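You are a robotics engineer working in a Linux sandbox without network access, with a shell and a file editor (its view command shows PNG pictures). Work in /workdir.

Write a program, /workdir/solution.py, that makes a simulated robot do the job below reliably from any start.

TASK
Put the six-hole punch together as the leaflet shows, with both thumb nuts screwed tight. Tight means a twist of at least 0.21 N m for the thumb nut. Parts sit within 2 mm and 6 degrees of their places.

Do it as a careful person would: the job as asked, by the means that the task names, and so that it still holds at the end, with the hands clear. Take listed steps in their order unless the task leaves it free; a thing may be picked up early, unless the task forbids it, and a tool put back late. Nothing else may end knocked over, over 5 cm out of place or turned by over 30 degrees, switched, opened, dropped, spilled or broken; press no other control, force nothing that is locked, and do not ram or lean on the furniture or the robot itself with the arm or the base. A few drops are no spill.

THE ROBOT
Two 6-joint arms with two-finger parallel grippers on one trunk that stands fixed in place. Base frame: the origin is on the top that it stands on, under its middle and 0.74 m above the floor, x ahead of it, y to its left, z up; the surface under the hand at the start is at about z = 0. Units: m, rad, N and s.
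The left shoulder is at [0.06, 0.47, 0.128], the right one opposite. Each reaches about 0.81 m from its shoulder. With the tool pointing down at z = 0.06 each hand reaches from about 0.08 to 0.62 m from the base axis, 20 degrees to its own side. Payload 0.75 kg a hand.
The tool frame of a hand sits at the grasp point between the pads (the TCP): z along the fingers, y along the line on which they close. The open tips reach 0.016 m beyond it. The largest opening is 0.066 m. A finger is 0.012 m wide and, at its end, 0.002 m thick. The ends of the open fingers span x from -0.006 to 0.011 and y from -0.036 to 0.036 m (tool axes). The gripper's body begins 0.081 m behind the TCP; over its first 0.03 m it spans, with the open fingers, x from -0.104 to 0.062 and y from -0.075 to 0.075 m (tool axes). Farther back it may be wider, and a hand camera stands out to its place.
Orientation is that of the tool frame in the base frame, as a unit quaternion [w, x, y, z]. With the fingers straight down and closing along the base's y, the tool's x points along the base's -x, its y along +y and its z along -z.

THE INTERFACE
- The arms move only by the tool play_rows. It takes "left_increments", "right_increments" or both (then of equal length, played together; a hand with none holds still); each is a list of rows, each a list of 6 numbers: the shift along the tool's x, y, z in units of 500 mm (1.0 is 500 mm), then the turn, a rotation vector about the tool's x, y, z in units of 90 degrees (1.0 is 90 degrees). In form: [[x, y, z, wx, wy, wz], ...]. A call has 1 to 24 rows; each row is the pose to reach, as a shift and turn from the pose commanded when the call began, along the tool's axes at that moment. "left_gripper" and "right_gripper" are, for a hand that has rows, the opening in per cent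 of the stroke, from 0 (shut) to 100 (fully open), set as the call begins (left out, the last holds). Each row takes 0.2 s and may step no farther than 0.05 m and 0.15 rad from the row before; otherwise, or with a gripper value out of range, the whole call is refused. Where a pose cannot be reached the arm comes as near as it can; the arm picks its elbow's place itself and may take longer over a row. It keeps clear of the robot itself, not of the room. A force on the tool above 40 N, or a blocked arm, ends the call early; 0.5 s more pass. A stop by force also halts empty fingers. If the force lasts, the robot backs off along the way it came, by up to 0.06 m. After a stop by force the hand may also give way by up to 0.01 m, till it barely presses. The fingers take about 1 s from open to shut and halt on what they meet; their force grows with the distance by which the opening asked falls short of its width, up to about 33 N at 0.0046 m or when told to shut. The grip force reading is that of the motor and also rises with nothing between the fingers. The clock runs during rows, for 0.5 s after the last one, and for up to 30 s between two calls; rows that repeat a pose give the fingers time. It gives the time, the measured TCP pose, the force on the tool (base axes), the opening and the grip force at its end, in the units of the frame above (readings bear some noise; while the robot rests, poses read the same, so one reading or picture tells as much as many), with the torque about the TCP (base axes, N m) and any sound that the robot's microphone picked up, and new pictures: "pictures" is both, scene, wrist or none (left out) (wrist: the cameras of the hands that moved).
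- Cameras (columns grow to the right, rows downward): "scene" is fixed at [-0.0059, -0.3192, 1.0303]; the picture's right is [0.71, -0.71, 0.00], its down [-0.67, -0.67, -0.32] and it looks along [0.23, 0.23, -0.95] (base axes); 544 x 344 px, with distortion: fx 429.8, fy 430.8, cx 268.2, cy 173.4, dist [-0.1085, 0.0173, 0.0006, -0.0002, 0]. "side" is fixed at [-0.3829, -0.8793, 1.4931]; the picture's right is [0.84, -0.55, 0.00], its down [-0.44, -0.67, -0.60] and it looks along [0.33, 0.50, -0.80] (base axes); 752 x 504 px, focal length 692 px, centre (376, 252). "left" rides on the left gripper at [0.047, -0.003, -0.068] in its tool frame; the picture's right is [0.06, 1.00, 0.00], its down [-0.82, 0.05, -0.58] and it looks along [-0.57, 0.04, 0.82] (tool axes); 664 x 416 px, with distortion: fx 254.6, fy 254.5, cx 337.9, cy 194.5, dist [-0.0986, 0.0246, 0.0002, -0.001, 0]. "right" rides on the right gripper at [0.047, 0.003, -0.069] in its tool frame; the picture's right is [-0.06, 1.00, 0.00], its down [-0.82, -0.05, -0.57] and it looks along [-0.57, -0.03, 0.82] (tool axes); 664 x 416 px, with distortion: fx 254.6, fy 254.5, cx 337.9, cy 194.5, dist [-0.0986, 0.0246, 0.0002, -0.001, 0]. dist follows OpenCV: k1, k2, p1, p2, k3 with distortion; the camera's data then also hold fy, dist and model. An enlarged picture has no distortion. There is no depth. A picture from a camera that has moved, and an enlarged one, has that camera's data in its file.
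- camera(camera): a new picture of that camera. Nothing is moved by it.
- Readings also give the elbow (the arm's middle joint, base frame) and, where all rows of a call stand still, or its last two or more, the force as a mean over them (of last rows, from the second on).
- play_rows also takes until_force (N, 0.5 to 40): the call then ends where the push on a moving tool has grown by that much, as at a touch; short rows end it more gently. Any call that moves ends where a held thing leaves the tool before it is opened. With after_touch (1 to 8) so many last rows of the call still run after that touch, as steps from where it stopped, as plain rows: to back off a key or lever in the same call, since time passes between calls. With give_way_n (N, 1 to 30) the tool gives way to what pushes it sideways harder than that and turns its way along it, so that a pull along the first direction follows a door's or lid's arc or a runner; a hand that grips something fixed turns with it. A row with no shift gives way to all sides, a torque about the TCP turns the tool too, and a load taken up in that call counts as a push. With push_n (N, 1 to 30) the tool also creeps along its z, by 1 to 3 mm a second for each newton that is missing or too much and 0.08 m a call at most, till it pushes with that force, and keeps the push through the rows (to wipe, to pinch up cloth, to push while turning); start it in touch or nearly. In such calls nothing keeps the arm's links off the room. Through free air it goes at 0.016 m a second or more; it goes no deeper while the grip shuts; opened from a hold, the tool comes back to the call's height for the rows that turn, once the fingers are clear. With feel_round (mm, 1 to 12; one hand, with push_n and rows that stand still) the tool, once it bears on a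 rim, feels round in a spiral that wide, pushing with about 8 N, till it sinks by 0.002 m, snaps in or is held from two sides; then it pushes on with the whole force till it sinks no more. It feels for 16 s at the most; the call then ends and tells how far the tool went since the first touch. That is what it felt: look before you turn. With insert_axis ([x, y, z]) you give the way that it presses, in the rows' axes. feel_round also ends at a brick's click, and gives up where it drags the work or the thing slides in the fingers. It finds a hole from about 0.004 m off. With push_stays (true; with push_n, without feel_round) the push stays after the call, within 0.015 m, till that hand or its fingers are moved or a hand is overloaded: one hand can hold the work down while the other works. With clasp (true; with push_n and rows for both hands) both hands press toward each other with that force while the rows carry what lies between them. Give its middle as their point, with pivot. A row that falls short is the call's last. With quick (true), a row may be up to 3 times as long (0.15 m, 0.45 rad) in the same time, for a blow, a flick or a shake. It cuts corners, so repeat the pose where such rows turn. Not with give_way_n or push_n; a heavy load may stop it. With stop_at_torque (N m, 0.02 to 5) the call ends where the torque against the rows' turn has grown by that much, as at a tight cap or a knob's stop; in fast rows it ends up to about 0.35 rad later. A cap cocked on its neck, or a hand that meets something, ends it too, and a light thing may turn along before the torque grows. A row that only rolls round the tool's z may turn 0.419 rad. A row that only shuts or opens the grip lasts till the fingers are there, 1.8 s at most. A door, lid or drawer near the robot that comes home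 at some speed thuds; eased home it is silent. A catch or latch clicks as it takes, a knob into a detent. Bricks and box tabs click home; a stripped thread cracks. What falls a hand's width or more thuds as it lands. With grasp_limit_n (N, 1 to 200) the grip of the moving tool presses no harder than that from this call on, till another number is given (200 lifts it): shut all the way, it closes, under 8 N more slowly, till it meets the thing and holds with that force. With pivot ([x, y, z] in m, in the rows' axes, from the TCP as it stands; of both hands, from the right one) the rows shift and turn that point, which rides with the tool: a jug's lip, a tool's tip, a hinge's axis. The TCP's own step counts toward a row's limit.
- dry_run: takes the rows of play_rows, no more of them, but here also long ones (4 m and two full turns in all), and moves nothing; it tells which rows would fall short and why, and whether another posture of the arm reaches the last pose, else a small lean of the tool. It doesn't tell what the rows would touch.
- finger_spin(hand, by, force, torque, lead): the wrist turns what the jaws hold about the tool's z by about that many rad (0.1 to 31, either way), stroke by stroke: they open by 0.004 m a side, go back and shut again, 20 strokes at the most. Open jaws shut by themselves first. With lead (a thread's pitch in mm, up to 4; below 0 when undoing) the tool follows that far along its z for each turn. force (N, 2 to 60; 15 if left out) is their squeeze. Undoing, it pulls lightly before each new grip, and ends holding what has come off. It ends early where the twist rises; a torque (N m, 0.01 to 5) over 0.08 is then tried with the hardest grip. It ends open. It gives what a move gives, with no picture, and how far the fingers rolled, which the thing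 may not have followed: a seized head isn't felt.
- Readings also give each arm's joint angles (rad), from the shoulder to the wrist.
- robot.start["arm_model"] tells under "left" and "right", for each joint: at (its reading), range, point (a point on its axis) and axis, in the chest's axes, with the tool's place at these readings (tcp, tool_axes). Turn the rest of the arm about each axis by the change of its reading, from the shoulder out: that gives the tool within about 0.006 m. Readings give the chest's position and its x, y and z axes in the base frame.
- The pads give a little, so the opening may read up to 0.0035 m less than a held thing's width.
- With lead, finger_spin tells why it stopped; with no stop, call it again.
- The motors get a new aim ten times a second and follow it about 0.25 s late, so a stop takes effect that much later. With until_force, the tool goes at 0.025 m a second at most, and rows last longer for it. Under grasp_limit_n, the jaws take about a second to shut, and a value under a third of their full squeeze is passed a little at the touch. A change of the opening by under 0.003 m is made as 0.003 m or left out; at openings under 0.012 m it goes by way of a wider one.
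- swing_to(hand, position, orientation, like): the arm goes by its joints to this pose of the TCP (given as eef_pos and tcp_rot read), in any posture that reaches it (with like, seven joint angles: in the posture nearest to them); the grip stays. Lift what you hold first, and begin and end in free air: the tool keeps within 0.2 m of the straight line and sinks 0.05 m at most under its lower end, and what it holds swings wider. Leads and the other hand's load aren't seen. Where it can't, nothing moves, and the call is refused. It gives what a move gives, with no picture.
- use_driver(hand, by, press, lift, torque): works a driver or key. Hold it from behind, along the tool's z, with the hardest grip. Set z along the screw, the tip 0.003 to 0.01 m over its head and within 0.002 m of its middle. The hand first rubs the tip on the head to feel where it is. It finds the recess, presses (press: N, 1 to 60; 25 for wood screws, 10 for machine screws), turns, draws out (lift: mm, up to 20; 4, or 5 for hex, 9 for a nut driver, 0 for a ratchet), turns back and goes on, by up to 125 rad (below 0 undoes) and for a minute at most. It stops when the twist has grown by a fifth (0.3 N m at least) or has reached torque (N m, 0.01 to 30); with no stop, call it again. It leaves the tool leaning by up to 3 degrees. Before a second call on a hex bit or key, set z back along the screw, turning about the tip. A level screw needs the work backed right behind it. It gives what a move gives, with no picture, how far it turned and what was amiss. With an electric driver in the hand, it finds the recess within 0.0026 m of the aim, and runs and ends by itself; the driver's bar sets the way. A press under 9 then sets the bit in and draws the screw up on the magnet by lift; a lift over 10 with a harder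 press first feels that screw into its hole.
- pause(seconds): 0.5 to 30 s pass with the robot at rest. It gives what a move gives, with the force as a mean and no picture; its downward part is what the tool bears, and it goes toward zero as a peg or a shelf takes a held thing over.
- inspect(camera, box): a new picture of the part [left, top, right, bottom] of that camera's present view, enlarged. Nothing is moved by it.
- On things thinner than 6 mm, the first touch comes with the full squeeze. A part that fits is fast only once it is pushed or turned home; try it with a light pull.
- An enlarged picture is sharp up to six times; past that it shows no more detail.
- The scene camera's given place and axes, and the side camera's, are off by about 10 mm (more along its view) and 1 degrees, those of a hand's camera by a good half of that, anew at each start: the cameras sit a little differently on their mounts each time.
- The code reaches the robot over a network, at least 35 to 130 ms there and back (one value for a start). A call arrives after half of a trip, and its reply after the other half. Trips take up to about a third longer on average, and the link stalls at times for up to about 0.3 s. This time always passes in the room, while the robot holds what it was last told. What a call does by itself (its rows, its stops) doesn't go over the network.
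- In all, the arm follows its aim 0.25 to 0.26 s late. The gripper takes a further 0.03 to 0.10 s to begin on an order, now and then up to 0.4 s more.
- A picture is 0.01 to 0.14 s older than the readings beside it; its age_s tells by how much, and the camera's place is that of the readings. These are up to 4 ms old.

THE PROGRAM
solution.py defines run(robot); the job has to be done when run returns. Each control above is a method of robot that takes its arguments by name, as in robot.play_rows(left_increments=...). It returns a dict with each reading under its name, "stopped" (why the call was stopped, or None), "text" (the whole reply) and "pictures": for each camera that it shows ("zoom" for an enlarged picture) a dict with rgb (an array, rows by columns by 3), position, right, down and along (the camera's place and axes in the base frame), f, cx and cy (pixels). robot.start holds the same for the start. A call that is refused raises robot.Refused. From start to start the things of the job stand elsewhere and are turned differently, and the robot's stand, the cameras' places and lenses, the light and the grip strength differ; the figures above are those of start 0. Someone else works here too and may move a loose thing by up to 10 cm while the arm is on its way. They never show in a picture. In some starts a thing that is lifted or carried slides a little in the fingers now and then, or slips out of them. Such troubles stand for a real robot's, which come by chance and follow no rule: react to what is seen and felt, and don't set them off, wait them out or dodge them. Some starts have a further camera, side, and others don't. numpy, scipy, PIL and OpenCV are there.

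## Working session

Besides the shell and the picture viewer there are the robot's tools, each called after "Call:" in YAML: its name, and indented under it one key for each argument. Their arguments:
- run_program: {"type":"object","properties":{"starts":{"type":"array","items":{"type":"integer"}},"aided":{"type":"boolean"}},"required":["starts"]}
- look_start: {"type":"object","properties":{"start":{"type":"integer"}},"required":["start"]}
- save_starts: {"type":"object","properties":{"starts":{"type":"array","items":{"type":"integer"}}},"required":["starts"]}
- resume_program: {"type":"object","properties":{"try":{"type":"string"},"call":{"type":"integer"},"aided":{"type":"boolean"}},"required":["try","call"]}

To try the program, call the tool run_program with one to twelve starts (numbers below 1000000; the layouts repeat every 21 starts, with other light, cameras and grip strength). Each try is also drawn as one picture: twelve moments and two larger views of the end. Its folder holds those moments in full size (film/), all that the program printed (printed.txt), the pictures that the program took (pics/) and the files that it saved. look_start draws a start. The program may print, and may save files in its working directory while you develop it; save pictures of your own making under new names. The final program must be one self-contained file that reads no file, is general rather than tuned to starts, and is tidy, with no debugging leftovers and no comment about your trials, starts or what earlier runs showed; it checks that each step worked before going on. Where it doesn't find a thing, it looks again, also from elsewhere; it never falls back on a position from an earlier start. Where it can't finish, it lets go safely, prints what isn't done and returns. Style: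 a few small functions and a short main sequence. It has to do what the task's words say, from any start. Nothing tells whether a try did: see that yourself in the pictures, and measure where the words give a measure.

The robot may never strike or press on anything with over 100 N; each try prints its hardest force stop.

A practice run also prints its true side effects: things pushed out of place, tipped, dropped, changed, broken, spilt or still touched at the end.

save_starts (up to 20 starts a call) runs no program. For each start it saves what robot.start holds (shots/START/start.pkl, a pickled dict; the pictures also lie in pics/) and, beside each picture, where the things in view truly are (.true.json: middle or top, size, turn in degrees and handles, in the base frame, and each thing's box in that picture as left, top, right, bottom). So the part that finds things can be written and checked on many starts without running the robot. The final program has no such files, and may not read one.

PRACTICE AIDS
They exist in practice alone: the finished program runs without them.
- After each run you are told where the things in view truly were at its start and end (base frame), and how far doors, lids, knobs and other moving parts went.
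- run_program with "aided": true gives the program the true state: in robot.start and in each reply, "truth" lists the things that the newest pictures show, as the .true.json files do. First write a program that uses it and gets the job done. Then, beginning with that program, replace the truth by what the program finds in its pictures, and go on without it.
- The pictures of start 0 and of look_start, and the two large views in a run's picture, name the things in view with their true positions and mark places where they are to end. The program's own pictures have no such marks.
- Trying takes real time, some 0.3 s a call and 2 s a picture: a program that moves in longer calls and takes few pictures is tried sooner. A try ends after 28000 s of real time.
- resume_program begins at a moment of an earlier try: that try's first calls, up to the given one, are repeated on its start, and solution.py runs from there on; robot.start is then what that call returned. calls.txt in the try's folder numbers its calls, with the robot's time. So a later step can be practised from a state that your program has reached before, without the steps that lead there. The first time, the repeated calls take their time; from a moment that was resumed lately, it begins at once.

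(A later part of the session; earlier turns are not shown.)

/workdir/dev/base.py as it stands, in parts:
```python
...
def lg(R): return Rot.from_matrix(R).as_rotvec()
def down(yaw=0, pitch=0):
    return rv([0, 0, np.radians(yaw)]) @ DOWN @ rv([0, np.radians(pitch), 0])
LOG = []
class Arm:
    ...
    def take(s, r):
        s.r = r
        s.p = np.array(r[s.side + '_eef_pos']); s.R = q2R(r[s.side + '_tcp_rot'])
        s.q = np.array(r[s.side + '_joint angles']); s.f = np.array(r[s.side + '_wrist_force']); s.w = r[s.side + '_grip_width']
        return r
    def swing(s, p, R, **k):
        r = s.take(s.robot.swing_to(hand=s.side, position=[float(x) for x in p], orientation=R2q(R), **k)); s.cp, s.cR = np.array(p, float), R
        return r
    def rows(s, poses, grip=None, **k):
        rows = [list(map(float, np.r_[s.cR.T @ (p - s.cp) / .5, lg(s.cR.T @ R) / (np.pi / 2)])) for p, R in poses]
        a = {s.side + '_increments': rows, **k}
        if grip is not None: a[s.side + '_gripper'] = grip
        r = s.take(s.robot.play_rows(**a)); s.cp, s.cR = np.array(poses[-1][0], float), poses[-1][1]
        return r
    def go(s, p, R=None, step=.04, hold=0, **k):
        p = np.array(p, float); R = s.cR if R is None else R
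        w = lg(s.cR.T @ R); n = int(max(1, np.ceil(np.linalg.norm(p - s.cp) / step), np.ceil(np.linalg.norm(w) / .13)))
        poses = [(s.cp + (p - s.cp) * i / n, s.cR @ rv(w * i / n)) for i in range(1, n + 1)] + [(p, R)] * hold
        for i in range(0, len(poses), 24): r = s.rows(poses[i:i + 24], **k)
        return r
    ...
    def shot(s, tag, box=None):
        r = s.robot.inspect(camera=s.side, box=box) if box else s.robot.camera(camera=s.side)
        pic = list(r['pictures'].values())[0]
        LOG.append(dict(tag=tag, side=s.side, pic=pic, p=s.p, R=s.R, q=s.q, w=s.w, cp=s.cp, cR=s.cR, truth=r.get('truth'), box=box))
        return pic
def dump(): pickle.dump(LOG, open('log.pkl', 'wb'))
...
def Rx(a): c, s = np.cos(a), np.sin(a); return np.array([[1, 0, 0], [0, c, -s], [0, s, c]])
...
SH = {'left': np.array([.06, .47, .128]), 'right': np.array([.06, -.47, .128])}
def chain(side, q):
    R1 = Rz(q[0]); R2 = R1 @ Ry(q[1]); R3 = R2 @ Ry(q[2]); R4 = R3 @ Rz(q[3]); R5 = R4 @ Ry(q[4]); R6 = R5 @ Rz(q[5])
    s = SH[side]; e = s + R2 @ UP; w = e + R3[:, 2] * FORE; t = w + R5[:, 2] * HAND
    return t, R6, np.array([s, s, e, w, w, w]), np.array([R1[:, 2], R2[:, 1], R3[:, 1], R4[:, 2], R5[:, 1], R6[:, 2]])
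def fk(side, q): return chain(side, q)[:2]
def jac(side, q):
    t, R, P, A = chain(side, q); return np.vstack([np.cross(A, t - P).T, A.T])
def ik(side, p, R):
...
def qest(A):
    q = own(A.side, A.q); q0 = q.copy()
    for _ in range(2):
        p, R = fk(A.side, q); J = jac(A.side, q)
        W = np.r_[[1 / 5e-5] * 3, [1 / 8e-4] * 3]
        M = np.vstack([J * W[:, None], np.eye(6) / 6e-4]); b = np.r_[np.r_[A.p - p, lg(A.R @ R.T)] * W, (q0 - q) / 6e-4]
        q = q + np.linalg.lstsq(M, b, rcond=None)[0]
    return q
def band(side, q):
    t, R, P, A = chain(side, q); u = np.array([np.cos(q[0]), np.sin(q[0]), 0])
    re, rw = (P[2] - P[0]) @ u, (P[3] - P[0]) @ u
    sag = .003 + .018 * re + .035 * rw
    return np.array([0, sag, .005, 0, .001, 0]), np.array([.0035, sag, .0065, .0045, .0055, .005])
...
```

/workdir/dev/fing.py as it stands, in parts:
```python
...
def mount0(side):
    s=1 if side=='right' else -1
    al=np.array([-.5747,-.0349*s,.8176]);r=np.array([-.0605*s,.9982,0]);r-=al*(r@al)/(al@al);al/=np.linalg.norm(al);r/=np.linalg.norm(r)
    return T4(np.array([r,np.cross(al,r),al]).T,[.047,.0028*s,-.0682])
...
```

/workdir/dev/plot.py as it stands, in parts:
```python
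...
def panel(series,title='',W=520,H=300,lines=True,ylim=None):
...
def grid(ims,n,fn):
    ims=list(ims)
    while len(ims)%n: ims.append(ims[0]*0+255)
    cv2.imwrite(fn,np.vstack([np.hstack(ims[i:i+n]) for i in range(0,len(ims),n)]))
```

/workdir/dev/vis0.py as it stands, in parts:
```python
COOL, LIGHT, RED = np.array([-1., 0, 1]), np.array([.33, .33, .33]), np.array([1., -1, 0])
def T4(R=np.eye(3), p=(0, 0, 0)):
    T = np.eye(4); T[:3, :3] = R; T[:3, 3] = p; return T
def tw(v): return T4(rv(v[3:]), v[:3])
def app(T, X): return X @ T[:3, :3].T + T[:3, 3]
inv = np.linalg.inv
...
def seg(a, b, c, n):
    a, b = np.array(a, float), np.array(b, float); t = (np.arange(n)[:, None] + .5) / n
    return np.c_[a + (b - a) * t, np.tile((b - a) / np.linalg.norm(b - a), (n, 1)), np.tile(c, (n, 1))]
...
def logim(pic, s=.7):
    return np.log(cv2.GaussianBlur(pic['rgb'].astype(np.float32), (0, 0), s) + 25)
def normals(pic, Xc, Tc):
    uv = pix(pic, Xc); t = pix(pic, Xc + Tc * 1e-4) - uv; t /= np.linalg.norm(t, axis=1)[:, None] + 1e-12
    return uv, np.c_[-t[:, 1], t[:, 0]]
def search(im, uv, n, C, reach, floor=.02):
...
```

View /workdir/v/fit14.png

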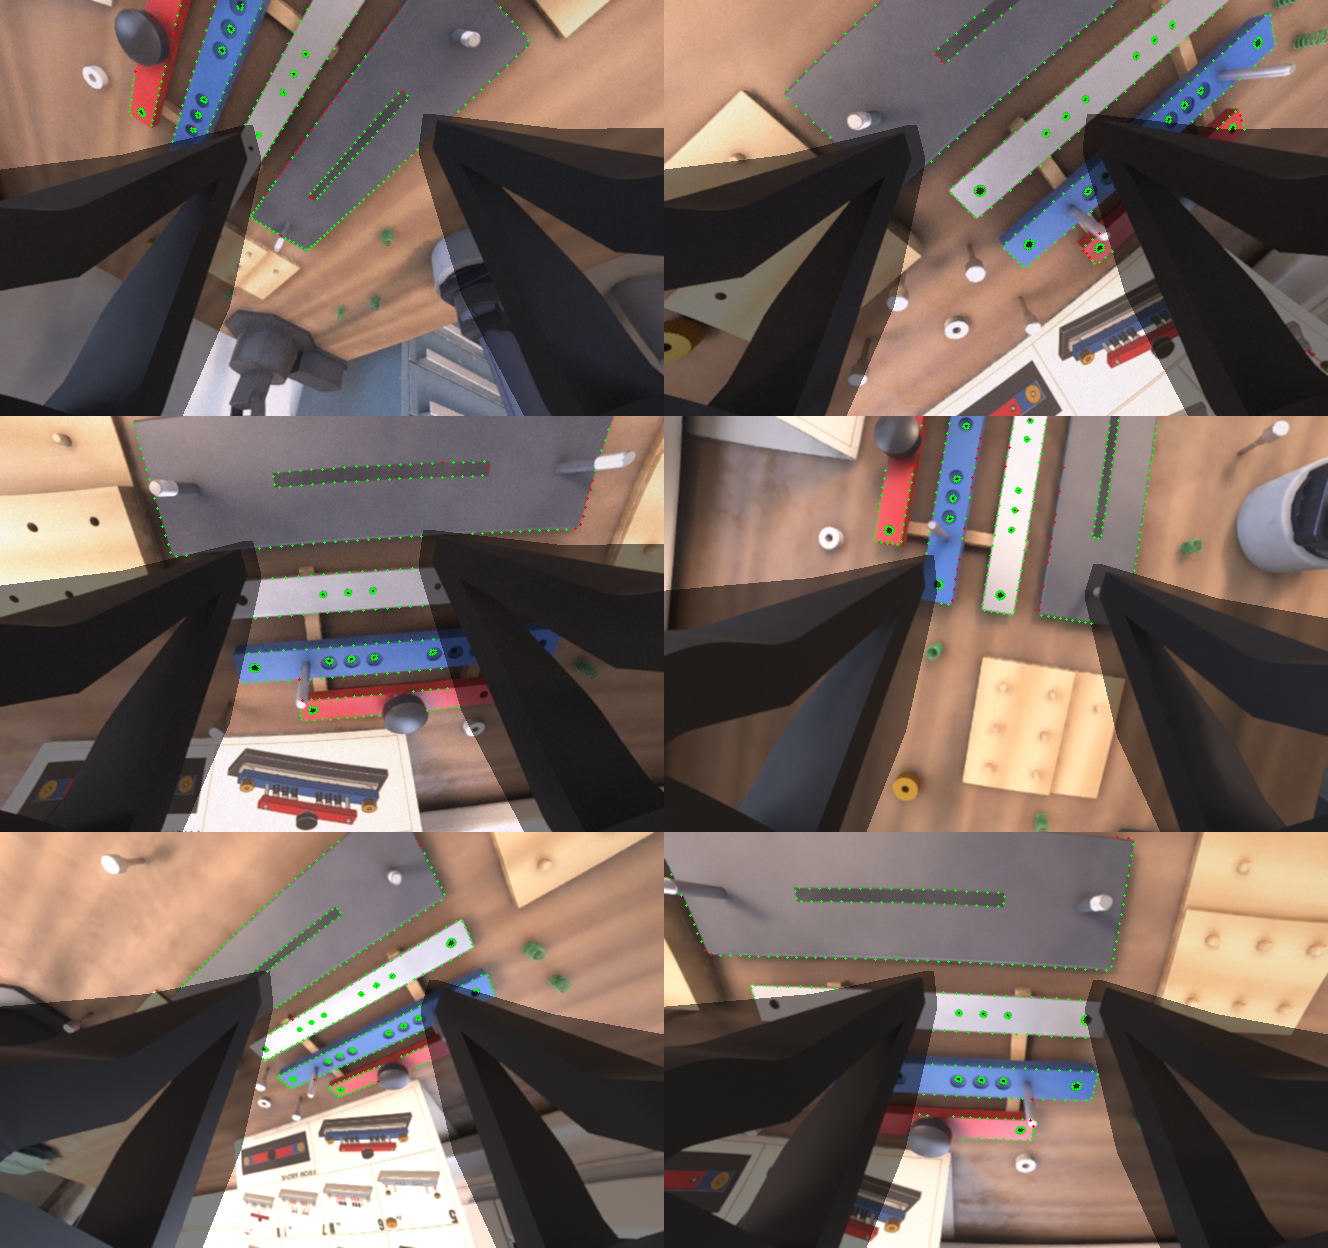

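```bash
cd /workdir; export OMP_NUM_THREADS=1 OPENBLAS_NUM_THREADS=1; sed -i 's/^    return np.log(cv2.GaussianBlur.*/    return cv2.GaussianBlur((pic["rgb"].astype(np.float32) \/ 255) ** 1.5, (0, 0), s) * 2.2/' dev/vis0.py; (python3 dev/scenefit.py 14 > /tmp/o1;python3 dev/scenefit.py 18 > /tmp/o3) & (python3 dev/scenefit.py 11 > /tmp/o2; python3 dev/scenefit.py 35 > /tmp/o4); wait; for i in 1 2 3 4; do head -1 /tmp/o$i; done
cat > dev/armfit.py <<'EOF'
__name__='x'
exec(open('dev/fing.py').read())
from scipy.optimize import least_squares
class O:pass
def load(st,side):
    L=[l for l in pickle.load(open(f'dev/poses{st}.pkl','rb')) if l['side']==side and l['fit'][1]>.6]
    for l in L:
        A=O();A.side=side;A.q=l['q'];Tt=l['pic']@inv(mount0(side));A.p=l['p'];A.R=Tt[:3,:3];l['qe']=qest(A);l['qc']=ik(side,l['cp'],l['cR'])
    return L
def grav(side,q):
    t,R,P,A=chain(side,q);g=np.array([0,0,-9.81])
    ms=[(.8,P[0]+(P[2]-P[0])*.7,2),(.85,P[2]+(P[3]-P[2])*.55,4),(.9,P[3]+R[:,2]*.09,6)]
    return np.array([sum(np.cross(c-P[j],m*g)@A[j] for m,c,n in ms if j<n) for j in range(6)])
def err(T,Tm):
    D=inv(Tm)@T;return np.r_[D[:3,3],lg(D[:3,:3])]
if 1:
  for st in (14,11,18,35):
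    for side in SH:
        L=load(st,side)
        for l in L:l['g']=grav(side,l['qe']);l['W']=np.linalg.cholesky(inv(l['cov']*4+np.diag(np.r_[[.0003]*3,[.001]*3]**2))).T
        def model(x,l):
            p,R=fk(side,l['qe']+x[:6]+x[12:18]*l['g']);return tw(x[18:24])@T4(R,p)@mount0(side)@tw(x[6:12])
        sig=np.r_[[.05]*6,[.008]*3,[.01]*3,[.03]*6,[.0005]*3,[.001]*3]
        V=[l for l in L if l['tag']=='view']
        o=least_squares(lambda x:np.r_[np.concatenate([l['W']@err(l['T'],model(x,l)) for l in V]),x/sig],np.zeros(24),loss='soft_l1',x_scale=sig);x=o.x
        E=np.array([err(l['T'],model(x,l)) for l in V]);E0=np.array([err(l['T'],model(x*0,l)) for l in V])
        print(st,side,'off',(x[:6]*1000).round(0),'k',(x[12:18]*1000).round(1),'mount',(x[6:12]*1000).round(1));print('    rms',(E.std(0)*1000).round(1),'raw',(np.sqrt((E0**2).mean(0))*1000).round(0))
        if st==14:
          for l in L:
            if l['tag']!='view':
                p,R=fk(side,l['qe']+x[:6]+x[12:18]*l['g']);Tt=inv(tw(x[18:24]))@l['T']@inv(mount0(side)@tw(x[6:12]));print('      ',l['tag'],((ik(side,Tt[:3,3],Tt[:3,:3])-ik(side,p,R))*1000).round(1))
EOF
python3 dev/armfit.py
```

```text
{'Hf': 15.41, 'Ls': 145.24, 'Ws': 8.99, 'Sx': 125.99, 'rd': 4.13, 'h1': 25.5, 'h2': 44.51, 'h3': 63.51, 'rp': 2.51, 'Hg': 13.6, 'rg': 4.3, 'pd': 3.17, 'rgp': 2.84, 'Px': 83.04, 'Hp': 11.27, 'Wp': 25.85, 'rr': 4.38, 'Wf': 86.14, 'Lf': 309.77, 'Wd': 30.24, 'Wg': 29.8, 'rs': 3.0}
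{'Hf': 14.91, 'Ls': 145.17, 'Ws': 7.52, 'Sx': 126.05, 'rd': 4.21, 'h1': 25.5, 'h2': 44.51, 'h3': 63.51, 'rp': 2.58, 'Hg': 14.07, 'rg': 4.41, 'pd': 2.97, 'rgp': 2.91, 'Px': 83.07, 'Hp': 12.2, 'Wp': 25.92, 'rr': 4.52, 'Wf': 86.28, 'Lf': 309.63, 'Wd': 30.24, 'Wg': 29.88, 'rs': 3.0}
{'Hf': 15.44, 'Ls': 144.95, 'Ws': 8.99, 'Sx': 125.95, 'rd': 4.04, 'h1': 25.49, 'h2': 44.48, 'h3': 63.46, 'rp': 2.44, 'Hg': 13.56, 'rg': 4.3, 'pd': 3.03, 'rgp': 2.88, 'Px': 82.99, 'Hp': 11.23, 'Wp': 25.74, 'rr': 4.39, 'Wf': 85.82, 'Lf': 309.55, 'Wd': 30.45, 'Wg': 29.79, 'rs': 3.0}
{'Hf': 15.53, 'Ls': 145.07, 'Ws': 8.96, 'Sx': 126.03, 'rd': 4.16, 'h1': 25.49, 'h2': 44.49, 'h3': 63.49, 'rp': 2.53, 'Hg': 14.0, 'rg': 4.4, 'pd': 3.06, 'rgp': 2.92, 'Px': 83.07, 'Hp': 12.05, 'Wp': 25.88, 'rr': 4.51, 'Wf': 85.32, 'Lf': 309.24, 'Wd': 30.32, 'Wg': 29.86, 'rs': 3.0}
14 left off [ 11.   3.  -5. -31.   7.  18.] k [-0.   0.   0.5 -3.4 -5.8 -0. ] mount [-4.8 -0.5  1.5  5.   2.6  3.1]
    rms [0.3 0.3 0.2 1.4 0.9 0.7] raw [ 4.  1.  1. 24. 23. 10.]
       lash0+1 [-1.8  1.1 -1.   2.7  0.4 -1.7]
       lash0-1 [-1.2  2.5 -2.8  2.8  2.  -2.9]
       lash1+1 [-2.1  1.9 -1.8  4.1  0.9 -3.2]
       lash1-1 [-1.3 -1.   2.4  2.7 -2.2 -0.4]
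       lash2+1 [-0.6 -2.3  5.8  2.3 -5.1  0.6]
       lash2-1 [-1.2 -1.5  1.8  1.9 -2.6  0. ]
       lash3+1 [-0.2 -0.7  1.9  1.3 -2.3  0.8]
       lash3-1 [-0.3 -1.   2.9  3.1 -2.4 -0.2]
       lash4+1 [-1.3 -0.2  2.2  2.2 -3.8 -0.3]
       lash4-1 [-1.3 -0.7  1.7  2.3 -0.4 -1. ]
       lash5+1 [-1.2 -1.4  3.4  2.3 -3.3  0.2]
       lash5-1 [-0.9 -0.4  1.4  2.  -1.3  0.3]
14 right off [  6.  -4.   8.  26. -35. -10.] k [-0.  -0.  -2.7 -3.5 -5.3  0. ] mount [-0.8  6.2  7.1 -4.2  5.7  3.3]
    rms [0.5 0.3 0.4 1.4 1.1 1. ] raw [ 4.  6.  6. 40. 29. 21.]
       lash0+1 [-0.7 -0.   0.7  0.  -1.5 -1.4]
       lash0-1 [ 1.2 -1.   1.9  0.7 -2.3 -0.8]
       lash1+1 [ 0.1 -0.9  2.2  0.  -2.5 -0.7]
       lash1-1 [ 0.6 -0.8  1.2 -0.1 -2.2  0. ]
       lash2+1 [ 0.2 -0.6  1.5  0.5 -1.8 -0.6]
       lash2-1 [ 0.7 -1.   1.6 -0.1 -3.2  0.2]
       lash3+1 [-0.5 -2.   3.3 -1.2 -3.8 -1. ]
       lash3-1 [ 0.3 -0.8  1.   0.6 -1.7 -0.2]
       lash4+1 [ 0.2 -0.8  1.1 -0.6 -3.7 -0.7]
       lash4-1 [-0.2 -1.8  2.7  0.4 -1.4 -1.1]
       lash5+1 [ 0.  -1.6  1.9 -0.1 -3.  -0.8]
       lash5-1 [ 0.3 -0.4  0.8 -0.5 -1.4  0.1]
11 left off [  37.  -21.   13. -118.    6.   -4.] k [ 0.   0.3 -2.6 -0.6 -2.2 -0. ] mount [-4.8  2.1 -0.7 -8.  -1.1 -0.6]
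    rms [0.4 0.2 0.3 1.2 1.5 0.9] raw [ 6. 11. 10. 77. 75. 79.]
11 right off [ 24.   7.  -2. -74. -22. -69.] k [-0.  -0.2  0.   3.3  2.5  0. ] mount [  3.6  -2.5 -11.3  -4.4  -0.1  -2.4]
    rms [0.4 0.3 0.2 1.2 1.2 0.8] raw [ 6.  9. 10. 54. 74. 92.]
18 left off [  0.  11.  -7.   7.  12. -31.] k [-0.  -0.3  0.  -3.2 -3.9 -0. ] mount [-2.2 -2.4  2.4 10.3  8.7  3.7]
    rms [0.3 0.4 0.2 1.4 0.9 0.7] raw [ 4.  3.  4. 17. 33. 17.]
18 right off [-31.  -4.   6.  79.  34.   1.] k [ 0.  -0.  -0.1 -5.  -5.8 -0. ] mount [ 0.3  1.  -1.9 10.8  1.5  1. ]
    rms [0.3 0.3 0.3 1.5 1.3 1. ] raw [ 8. 10.  5. 62. 62. 50.]
35 left off [ 10.  -0.  -4. -29.   5.  18.] k [ 0.   0.2  0.6  0.9 -3.2  0. ] mount [ 2.5 -3.6  4.8  8.6  2.8  2.6]
    rms [0.4 0.3 0.2 1.2 1.2 0.8] raw [ 3.  4.  3. 22. 18.  7.]
35 right off [  6.  -7.   2.  25. -36. -11.] k [-0.   0.2 -0.7  2.6 -0.8 -0. ] mount [-1.8  1.1 -2.4 -4.9  5.6  3.2]
    rms [0.4 0.3 0.3 1.4 1.2 0.7] raw [ 5.  2.  7. 40. 30. 19.]
```

```bash
cd /workdir; export OMP_NUM_THREADS=1 OPENBLAS_NUM_THREADS=1
cat > /tmp/t.py <<'EOF'
src=open('dev/armfit.py').read().split('if 1:')[0];exec(src)
sets=[];pri=[]
for st in (14,11,18,35):
  LL=pickle.load(open(f'runs/006_start{st}/log.pkl','rb'))
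  for side in SH:
    V=[l for l in load(st,side) if l['tag']=='view']
    for l in V:l['W']=np.linalg.cholesky(inv(l['cov']*2+np.diag(np.r_[[.0002]*3,[.0005]*3]**2))).T
    def model(x,l):
        p,R=fk(side,l['qe']+x[:6]);return tw(x[12:18])@T4(R,p)@mount0(side)@tw(x[6:12])
    sig=np.r_[[.05]*6,[.005]*3,[.006]*3,[.0003]*3,[.0005]*3]
    o=least_squares(lambda x:np.r_[np.concatenate([l['W']@err(l['T'],model(x,l)) for l in V]),x/sig],np.zeros(18),x_scale=sig)
    C=inv(o.jac.T@o.jac)[6:12,6:12];pri.append((o.x[6:12],np.linalg.cholesky(inv(C)).T));print(st,side,(o.x*1000).round(1),(np.sqrt(np.diag(C))*1000).round(1))
    sets.append([l for l in LL if l['tag'].startswith('gripz') and l['side']==side])
def fmodel(g,w):
    out=[]
    for s in(1,-1):
        m=lambda P:np.array(P)*[1,s,1]+[0,s*w/2,0]
        for a,b,n in(([.005,g[0],g[1]],[-.001,g[2],g[3]],12),([g[4],g[5],.013],[g[6],g[7],-.02],30),([g[8],g[9],-.008],[g[10],g[11],.012],30)):
            out.append(seg(m(a),m(b),-LIGHT,n) if s>0 else seg(m(b),m(a),-LIGHT,n))
    return np.vstack(out)
def prj(l,g,m):
    E=fmodel(g,l['w']);Ti=inv(mount0(l['side'])@tw(m));return normals(l['pic'],app(Ti,E[:,:3]),E[:,3:6]@Ti[:3,:3].T)+(E[:,6:],)
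g0=np.array([0,15.1,0,15.1,-2.4,0.2,-14,3.4,13,12,8.8,3.2])/1000
x=np.r_[g0,np.ravel([p[0] for p in pri])]
for S in sets:
    for l in S:l['im']=logim(l['pic'])
for reach in (20,12,6,3,2):
    obs=[]
    for i,S in enumerate(sets):
        for l in S:
            uv,n,C=prj(l,x[:12],x[12+6*i:18+6*i]);d,s=search(l['im'],uv,n,C,reach);ok=(s>.05)&(uv>3).all(1)&(uv<[660,410]).all(1)
            obs.append((i,l,ok,uv+n*d[:,None],n))
    def res(x):
        r=[np.sum((prj(l,x[:12],x[12+6*i:18+6*i])[0]-t)*n,1)[ok]/2 for i,l,ok,t,n in obs]
        return np.r_[np.concatenate(r),np.concatenate([W@(x[12+6*i:18+6*i]-m) for i,(m,W) in enumerate(pri)]),(x[:12]-g0)/.01]
    o=least_squares(res,x,loss='soft_l1',f_scale=1,x_scale=1e-3,max_nfev=8);x=o.x
    print(reach,np.median(np.abs(o.fun)),(x[:12]*1000).round(2))
print(((x[12:].reshape(-1,6)-[p[0] for p in pri])*1000).round(1))
for i,l,ok,t,n in obs[:6]:
    r=np.sum((prj(l,x[:12],x[12+6*i:18+6*i])[0]-t)*n,1);r[~ok]=np.nan;print(l['w'],[round(float(np.nanmean(a)),2) for a in np.split(r,np.cumsum([12,30,30,12,30]))])
pickle.dump(x,open('dev/fingfit2.pkl','wb'))
EOF
python3 /tmp/t.py
```

```text
14 left [ 11.4   2.7  -3.5 -31.7   6.9  18.8  -4.8  -0.8   2.    5.5   2.8   2.7  -0.2   0.5   0.2  -0.1   0.4   0.3] [0.3 0.1 0.2 0.4 3.4 4.9]
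14 right [  3.3  -5.5   1.5  28.4 -35.6  -4.9  -0.8   5.9   7.7  -4.    5.7   4.   -2.3  -1.5   0.1   1.5   1.8  -3.2] [0.2 0.1 0.2 0.3 3.4 4.9]
11 left [  39.9  -19.4    4.1 -120.6    6.5    0.    -4.8    1.7   -0.4   -8.1   -1.4   -0.6   -0.3    3.5   -0.4   -2.9    1.9    1. ] [0.3 0.1 0.2 0.4 3.5 4.9]
11 right [ 30.1   3.7  -2.  -74.9 -22.6 -63.8   3.6  -2.3 -11.5  -4.4  -0.2  -1.5  -1.5   1.7  -0.4  -1.3  -2.2  -1.6] [0.3 0.1 0.2 0.4 3.4 4.9]
18 left [ -0.    6.   -4.7   7.3  12.  -33.1  -2.2  -2.7   2.9  10.6   8.    5.2   0.4  -0.6   0.2   0.3   0.5  -0.6] [0.3 0.1 0.2 0.3 3.4 4.9]
18 right [-39.8  -3.1   5.   79.3  35.8  -6.2   0.4   0.7  -1.6  10.8   0.8   0.4   2.   -0.9   0.5   0.6   1.9   2.5] [0.3 0.1 0.2 0.4 3.4 4.9]
35 left [  9.9   1.1  -3.  -27.8   5.2  18.9   2.4  -3.7   5.    9.    3.    2.2  -0.5   0.7  -0.1   0.3  -1.8   0.8] [0.3 0.1 0.2 0.3 3.4 4.9]
35 right [  4.2  -7.4   1.9  25.7 -37.   -6.2  -1.8   1.2  -2.5  -5.1   5.8   4.1  -2.5  -1.8  -0.5   0.9  -0.9  -3.6] [0.3 0.1 0.2 0.4 3.5 4.9]
20 0.09972172069749735 [ -0.02  16.12  -0.08  15.97  -2.64   0.21 -14.77   3.64  13.07  12.62   9.12   3.63]
12 0.0817228084634986 [ -0.02  16.12  -0.08  16.    -2.58   0.2  -14.63   3.59  13.11  12.65   9.16   3.64]
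6 0.08118954647502966 [ -0.01  16.14  -0.08  16.    -2.61   0.21 -14.51   3.54  13.12  12.59   9.17   3.62]
3 0.07919241543286044 [ -0.01  16.14  -0.08  16.    -2.63   0.22 -14.49   3.54  13.12  12.58   9.17   3.62]
2 0.07954377257103082 [ -0.01  16.14  -0.08  16.01  -2.63   0.22 -14.5    3.55  13.12  12.59   9.17   3.62]
[[-0.  -0.1  0.3  0.2 -0.   0.3]
 [ 0.  -0.4  0.1 -0.5 -1.3  1.8]
 [-0.2  0.2  0.1  0.7  0.5  0.6]
 [-0.5  0.3 -0.6  0.   4.1 -5.3]
 [-0.1 -0.2  0.  -0.3  1.3 -2.1]
 [-0.3 -0.5  0.8 -0.2  2.4 -3.1]
 [ 0.1  0.3 -0.6  0.1 -0.7  1. ]
 [-0.1  0.3 -0.5  0.  -0.5  1.2]]
0.04 [-0.08, 0.12, 0.02, 0.09, -0.08, -0.16]
0.023 [-0.25, 0.03, 0.34, -0.04, -0.14, -0.02]
0.0655 [0.13, 0.23, -0.18, 0.27, -0.05, -0.18]
0.04 [0.22, -0.21, -0.09, -0.22, 0.02, 0.1]
0.023 [0.05, -0.27, -0.11, -0.43, 0.06, 0.37]
0.0658 [0.55, -0.22, -0.16, -0.01, 0.03, -0.05]
```

```bash
cd /workdir
cat > dev/e5.py <<'EOF'
def both(robot, arms, qs, n=1, **k):
    a = {}
    for A, q in zip(arms, qs):
        p, R = fk(A.side, q)
        a[A.side + '_increments'] = [list(map(float, np.r_[A.cR.T @ (p - A.cp) / .5, lg(A.cR.T @ R) / (np.pi / 2)]))] * n
        A.cp, A.cR = p, R
    r = robot.play_rows(**a, **k)
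    for A, q in zip(arms, qs):
        A.take(r); LOG.append(dict(side=A.side, qc=q.copy(), q=qest(A), p=A.p, n=n))
def run(robot):
    rng = np.random.default_rng(int(abs(robot.start['left_eef_pos'][0]) * 1e4))
    L, R = Arm(robot, 'left'), Arm(robot, 'right')
    L.swing([.3, .3, .2], down(-60)); R.swing([.2, -.03, .13], down(90, -10))
    out = open('out.txt', 'w')
    for p in ([.0, -.02, .05], [.06, -.07, .05], [.3, .3, .2], [.17, -.47, .05], [.2, -.05, -.03]):
        print(p, robot.dry_run(right_increments=[list(map(float, np.r_[R.cR.T @ (p - R.cp) / .5, 0, 0, 0]))]), file=out)
    out.close()
    L.swing([.36, .17, .13], down(-45))
    home = [ik(A.side, A.cp, A.cR) for A in (L, R)]; qs = [q.copy() for q in home]
    both(robot, (L, R), qs)
    for i in range(260):
        for k, A in enumerate((L, R)):
            q = qest(A); c, h = band(A.side, q); sg = np.sign(home[k] - q + rng.normal(0, .015, 6))
            qs[k] = np.where(rng.random(6) < .35, qs[k], q - c + sg * (h + np.array([.006, .012, .012, .014, .014, .014])) * np.sqrt(rng.random(6)))
        both(robot, (L, R), qs, n=1 if i < 130 else 3)
    dump()
EOF
cat dev/base.py dev/e5.py > solution.py
```

```text
(no output)
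```

Call:
run_program:
  starts: [14,12]

```text
start 14: the program ran to its end; ended at 264 s after 269 calls; force stops 0; side effects: none; picture: runs/007_start14/film.png
truly, at the start (base frame, m): punch foot middle [0.206, -0.017, 0.029], turned -90.0 degrees; die plate middle [0.288, 0.0, 0.015], turned -90.0 degrees; guide bar middle [0.346, 0.0, 0.042], turned -90.0 degrees; press bar middle [0.401, 0.0, 0.03], turned -90.0 degrees; punch spring middle [0.344, 0.192, 0.01], turned 119.0 degrees; punch spring middle [0.395, 0.207, 0.01], turned -26.0 degrees; punch spring middle [0.201, 0.367, 0.01], turned 128.0 degrees; punch spring middle [0.017, 0.164, 0.01], turned -92.0 degrees; punch spring middle [0.035, 0.234, 0.01], turned -146.0 degrees; spacer collar middle [0.472, 0.097, 0.004], turned -48.0 degrees; punch pin middle [0.326, -0.167, 0.02], turned -92.0 degrees; punch pin middle [0.303, -0.22, 0.02], turned -106.0 degrees; punch pin middle [0.061, -0.068, 0.02], turned 93.0 degrees; punch pin middle [0.408, -0.172, 0.02], turned -23.0 degrees; punch pin middle [0.332, -0.298, 0.02], turned 151.0 degrees; punch pin middle [0.103, -0.321, 0.02], turned -98.0 degrees
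truly, at the end (base frame, m): punch foot middle [0.206, -0.017, 0.029], turned -90.0 degrees; die plate middle [0.288, 0.0, 0.015], turned -90.0 degrees; guide bar middle [0.346, 0.0, 0.042], turned -90.0 degrees; press bar middle [0.401, 0.0, 0.03], turned -90.0 degrees; punch spring middle [0.344, 0.192, 0.01], turned 119.0 degrees; punch spring middle [0.395, 0.207, 0.01], turned -26.0 degrees; punch spring middle [0.201, 0.367, 0.01], turned 128.0 degrees; punch spring middle [0.017, 0.164, 0.01], turned -92.0 degrees; punch spring middle [0.105, 0.044, 0.01], turned 75.0 degrees; punch spring middle [0.035, 0.234, 0.01], turned -146.0 degrees; spacer collar middle [0.472, 0.097, 0.004], turned -48.0 degrees; punch pin middle [0.326, -0.167, 0.02], turned -92.0 degrees; punch pin middle [0.303, -0.22, 0.02], turned -106.0 degrees; punch pin middle [0.061, -0.068, 0.02], turned 93.0 degrees; punch pin middle [0.408, -0.172, 0.02], turned -23.0 degrees; punch pin middle [0.332, -0.298, 0.02], turned 151.0 degrees

start 12: the program ran to its end; ended at 262 s after 269 calls; force stops 0; side effects: none; picture: runs/007_start12/film.png
truly, at the start (base frame, m): punch foot middle [0.2, 0.05, 0.029], turned -90.0 degrees; die plate middle [0.289, 0.057, 0.015], turned -89.0 degrees; guide bar middle [0.347, 0.058, 0.042], turned -89.0 degrees; press bar middle [0.402, 0.059, 0.03], turned -89.0 degrees; punch spring middle [0.017, 0.191, 0.01], turned 147.0 degrees; punch spring middle [0.366, 0.25, 0.01], turned -49.0 degrees; punch spring middle [0.105, 0.233, 0.01], turned -123.0 degrees; punch spring middle [0.066, 0.197, 0.01], turned -44.0 degrees; punch spring middle [0.067, 0.306, 0.01], turned -98.0 degrees; punch spring middle [0.119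, 0.09, 0.01], turned 74.0 degrees; spacer collar middle [0.416, 0.254, 0.004], turned 73.0 degrees; punch pin middle [0.292, -0.179, 0.02], turned 101.0 degrees; punch pin middle [0.115, -0.158, 0.026], turned 125.0 degrees; punch pin middle [0.26, -0.349, 0.02], turned 22.0 degrees; punch pin middle [0.143, -0.276, 0.02], turned -118.0 degrees; punch pin middle [0.337, -0.275, 0.02], turned 141.0 degrees
truly, at the end (base frame, m): punch foot middle [0.2, 0.05, 0.029], turned -90.0 degrees; die plate middle [0.289, 0.057, 0.015], turned -89.0 degrees; guide bar middle [0.347, 0.058, 0.042], turned -89.0 degrees; press bar middle [0.402, 0.059, 0.03], turned -89.0 degrees; punch spring middle [0.017, 0.191, 0.01], turned 147.0 degrees; punch spring middle [0.366, 0.25, 0.01], turned -49.0 degrees; punch spring middle [0.105, 0.233, 0.01], turned -123.0 degrees; punch spring middle [0.066, 0.197, 0.01], turned -44.0 degrees; punch spring middle [0.067, 0.306, 0.01], turned -98.0 degrees; punch spring middle [0.119, 0.09, 0.01], turned 74.0 degrees; spacer collar middle [0.416, 0.254, 0.004], turned 73.0 degrees; punch pin middle [0.292, -0.179, 0.02], turned 101.0 degrees; punch pin middle [0.115, -0.158, 0.026], turned 125.0 degrees; punch pin middle [0.26, -0.349, 0.02], turned 22.0 degrees; punch pin middle [0.143, -0.276, 0.02], turned -118.0 degrees; punch pin middle [0.337, -0.275, 0.02], turned 141.0 degrees
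```

```bash
cd /workdir; cut -c1-700 runs/007_start14/out.txt; cat > /tmp/t.py <<'EOF'
exec(open('dev/base.py').read());exec(open('dev/plot.py').read())
S=[[] for j in range(6)]
for st in (14,12):
    L=pickle.load(open(f'runs/007_start{st}/log.pkl','rb'))
    for side in SH:
        l=[x for x in L if x['side']==side]
        qc=np.array([x['qc'] for x in l]);q=np.array([x['q'] for x in l]);c=band(side,q[0])[0]
        for j in range(6):
            u=(qc[1:]+c-q[:-1])[:,j]*1000;dq=np.diff(q[:,j])*1000;S[j].append((u,dq))
grid([panel(S[j],f'joint {j} dq vs u',W=530,H=480,lines=False) for j in range(6)],3,'v/a.png')
EOF
python3 /tmp/t.py
```

```text
[0.0, -0.02, 0.05] {'stopped': None, 'text': "right hand would fall short: row 1 (row 1: the arm would meet the robot's body; short by 0.082 m and 0.0 rad; no clear posture reaches the last pose from here)", 'right hand would fall short': "row 1 (row 1: the arm would meet the robot's body; short by 0.082 m and 0.0 rad; no clear posture reaches the last pose from here)", 'pictures': {}}
[0.06, -0.07, 0.05] {'stopped': None, 'text': 'every row is in reach', 'every row is in reach': '', 'pictures': {}}
[0.3, 0.3, 0.2] {'stopped': None, 'text': 'right hand would fall short: row 1 (row 1: the arm is stretched; short by 0.216 m and 0.0 rad; no clear posture reaches the last pose from here)', 'right hand would fall short': 'row 1 (row 1: the arm is stretched; short by 0.216 m and 0.0 rad; no clear posture reaches the last pose from here)', 'pictures': {}}
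[0.17, -0.47, 0.05] {'stopped': None, 'text': "right hand would fall short: row 1 (row 1: the arm would meet the robot's body; short by 0.112 m and 0.0 rad; no clear posture reaches the last pose from here)", 'right hand would fall short': "row 1 (row 1: the arm would meet the robot's body; short by 0.112 m and 0.0 rad; no clear posture reaches the last pose from here)", 'pictures': {}}
[0.2, -0.05, -0.03] {'stopped': None, 'text': 'every row is in reach', 'every row is in reach': '', 'pictures': {}}
```

View /workdir/v/a.png

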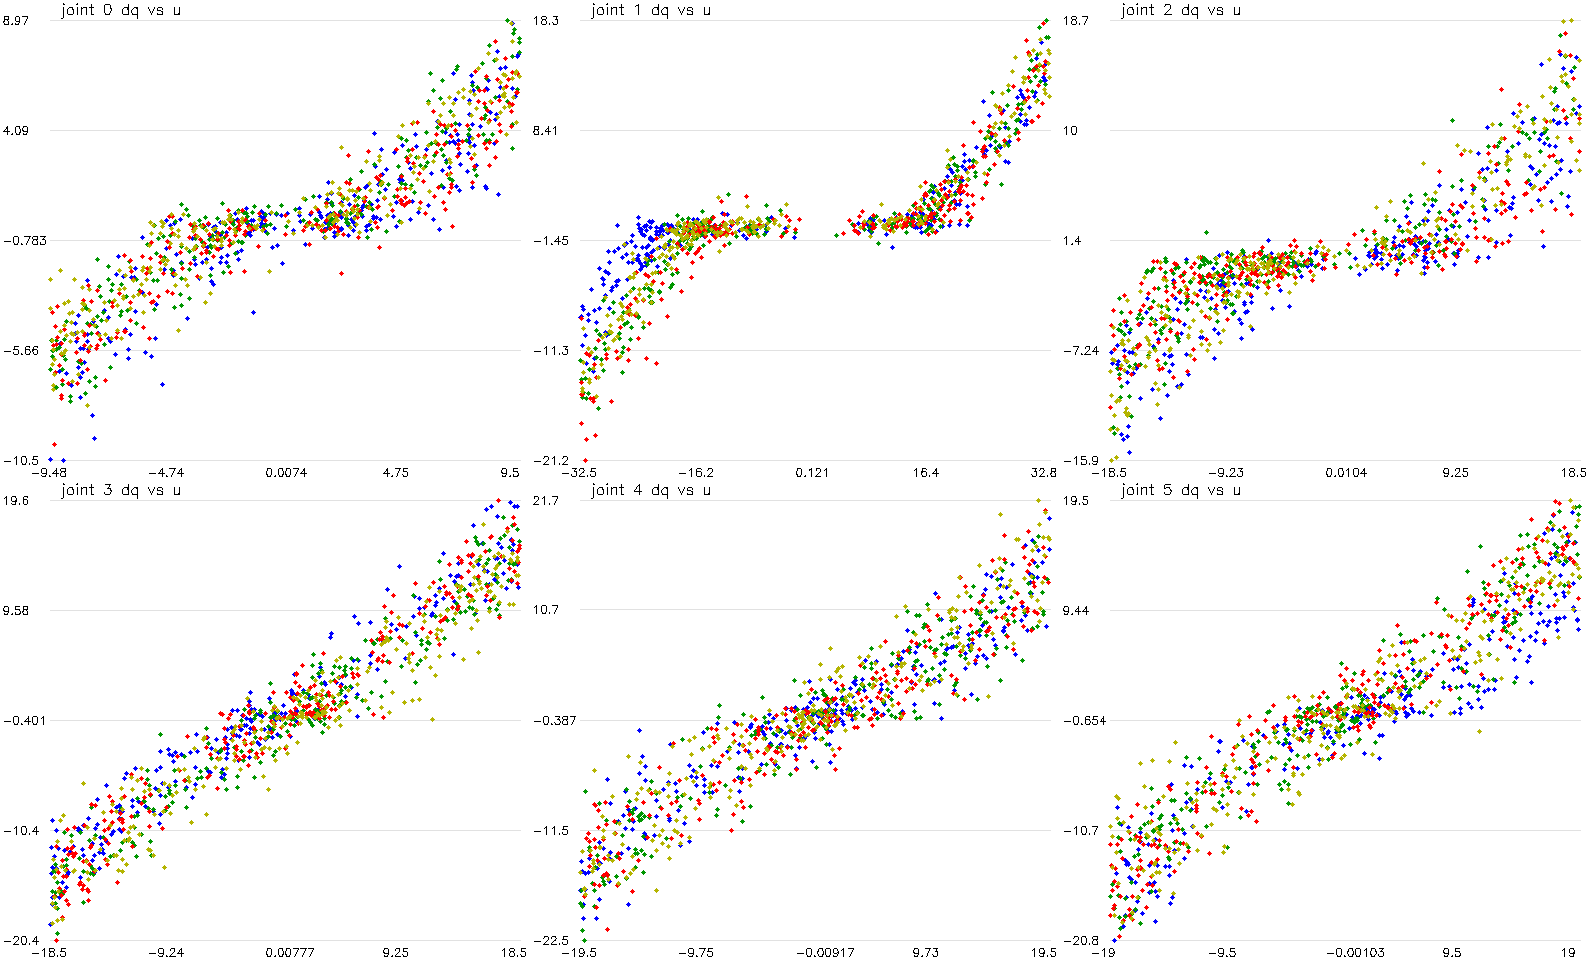

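```bash
cd /workdir; df -h /workdir | tail -1
cat >> dev/base.py <<'EOF'
def travel(A, q, **k):
    q0 = ik(A.side, A.cp, A.cR); n = 1
    while True:
        P = [fk(A.side, q0 + (q - q0) * i / n) for i in range(n + 1)]
        if all(np.linalg.norm(a[0] - b[0]) < .045 and np.linalg.norm(lg(a[1].T @ b[1])) < .14 for a, b in zip(P, P[1:])): break
        n += 1
    P = P[1:] + P[-1:]
    for i in range(0, len(P), 24):
        r = A.rows(P[i:i + 24], **k)
        extra = [l for l in r['text'].split('\n') if not l.startswith(('left', 'right', 'chest', 'time'))]
        if r['stopped'] or extra or np.abs(A.err()).max() > 35: print('!!', A.side, A.cp, A.err(), r['stopped'], str(extra)[:100])
    return r
EOF
cat > dev/views.py <<'EOF'
SURVEY = [(.28, .13, .27, 0, 25), (.33, .19, .25, 0, 0), (.37, .2, .25, 0, -15), (.11, .2, .27, 0, 25),
          (.21, .13, .25, 90, 0), (.22, .17, .27, 90, 25), (.29, .36, .27, 90, 25)]
CALIB = [(.23, .04, .16, 0, 10, 0), (.3, .08, .16, -50, 20, 0), (.25, .02, .15, -90, 0, 10), (.2, .06, .14, -30, -15, -15),
         (.3, .07, .14, 20, 5, 15), (.27, .11, .15, 60, 0, -10), (.25, .06, .14, 100, -10, 0), (.27, .08, .16, 150, 5, -15)]
def vpose(side, x, y, z, yaw, pitch, roll=0):
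    s = 1 if side == 'left' else -1
    return np.array([x, s * y, z]), down(-s * yaw, pitch) @ Rx(np.radians(-s * roll))
EOF
cat > dev/e6.py <<'EOF'
def run(robot):
    L, R = Arm(robot, 'left'), Arm(robot, 'right')
    for A in (L, R): A.swing(*vpose(A.side, .3, .38, .25, 30, 0))
    for A in (R, L):
        for g in (35, 100):
            A.go(A.cp, grip=g, hold=4); A.shot('gripz%d' % g, [182, 70, 494, 265])
        for v in SURVEY[::-1]:
            travel(A, ik(A.side, *vpose(A.side, *v)))
            A.shot('survey', [0, 0, 350, 219]); A.shot('survey', [314, 0, 664, 219])
        for v in CALIB:
            travel(A, ik(A.side, *vpose(A.side, *v))); A.shot('view')
        travel(A, ik(A.side, *vpose(A.side, .3, .38, .25, 30, 0)))
    for l in LOG: l['pic'].pop('rgb')
    dump()
EOF
cat dev/base.py dev/views.py dev/e6.py > solution.py; cat > /tmp/t.py <<'EOF'
exec(open('dev/base.py').read());exec(open('dev/views.py').read())
for v in SURVEY+CALIB: print(v,ik('right',*vpose('right',*v)))
EOF
python3 /tmp/t.py
```

```text
/dev/vda        252G  2.0G   80G   3% /
(0.28, 0.13, 0.27, 0, 25) [0.8405 0.3677 0.9863 0.3648 2.0604 0.9691]
(0.33, 0.19, 0.25, 0, 0) [0.8036 0.1042 1.3677 0.     1.6697 0.8036]
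(0.37, 0.2, 0.25, 0, -15) [ 0.8076  0.0491  1.4607 -0.1895  1.4508  0.8132]
(0.11, 0.2, 0.27, 0, 25) [ 1.1088 -0.189   1.7024  0.4003  1.8133  1.1697]
(0.21, 0.13, 0.25, 90, 0) [ 1.1553  0.0438  1.4446  0.      1.6532 -0.4155]
(0.22, 0.17, 0.27, 90, 25) [ 1.1764  0.2047  1.2275 -0.1901  2.1079 -0.4589]
(0.29, 0.36, 0.27, 90, 25) [ 0.7018 -0.1905  1.7038 -0.3482  1.9012 -0.9374]
(0.23, 0.04, 0.16, 0, 10, 0) [1.1265 0.421  1.2189 0.1574 1.5773 1.1216]
(0.3, 0.08, 0.16, -50, 20, 0) [0.8716 0.2989 1.4373 0.352  1.3562 1.6771]
(0.25, 0.02, 0.15, -90, 0, 10) [1.1077 0.5304 1.0733 0.1561 1.6159 2.6794]
(0.2, 0.06, 0.14, -30, -15, -15) [ 1.3911  0.1702  1.6953 -0.3641  1.1334  2.012 ]
(0.3, 0.07, 0.14, 20, 5, 15) [ 1.0881  0.576   1.0446 -0.1375  1.7604  0.7178]
(0.27, 0.11, 0.15, 60, 0, -10) [ 0.9597  0.2235  1.5507  0.1769  1.3857 -0.1217]
(0.25, 0.06, 0.14, 100, -10, 0) [ 1.09    0.2486  1.5486  0.1134  1.2076 -0.6884]
(0.27, 0.08, 0.16, 150, 5, -15) [ 1.1077  0.4978  1.1094 -0.0703  1.8011 -1.5057]
```

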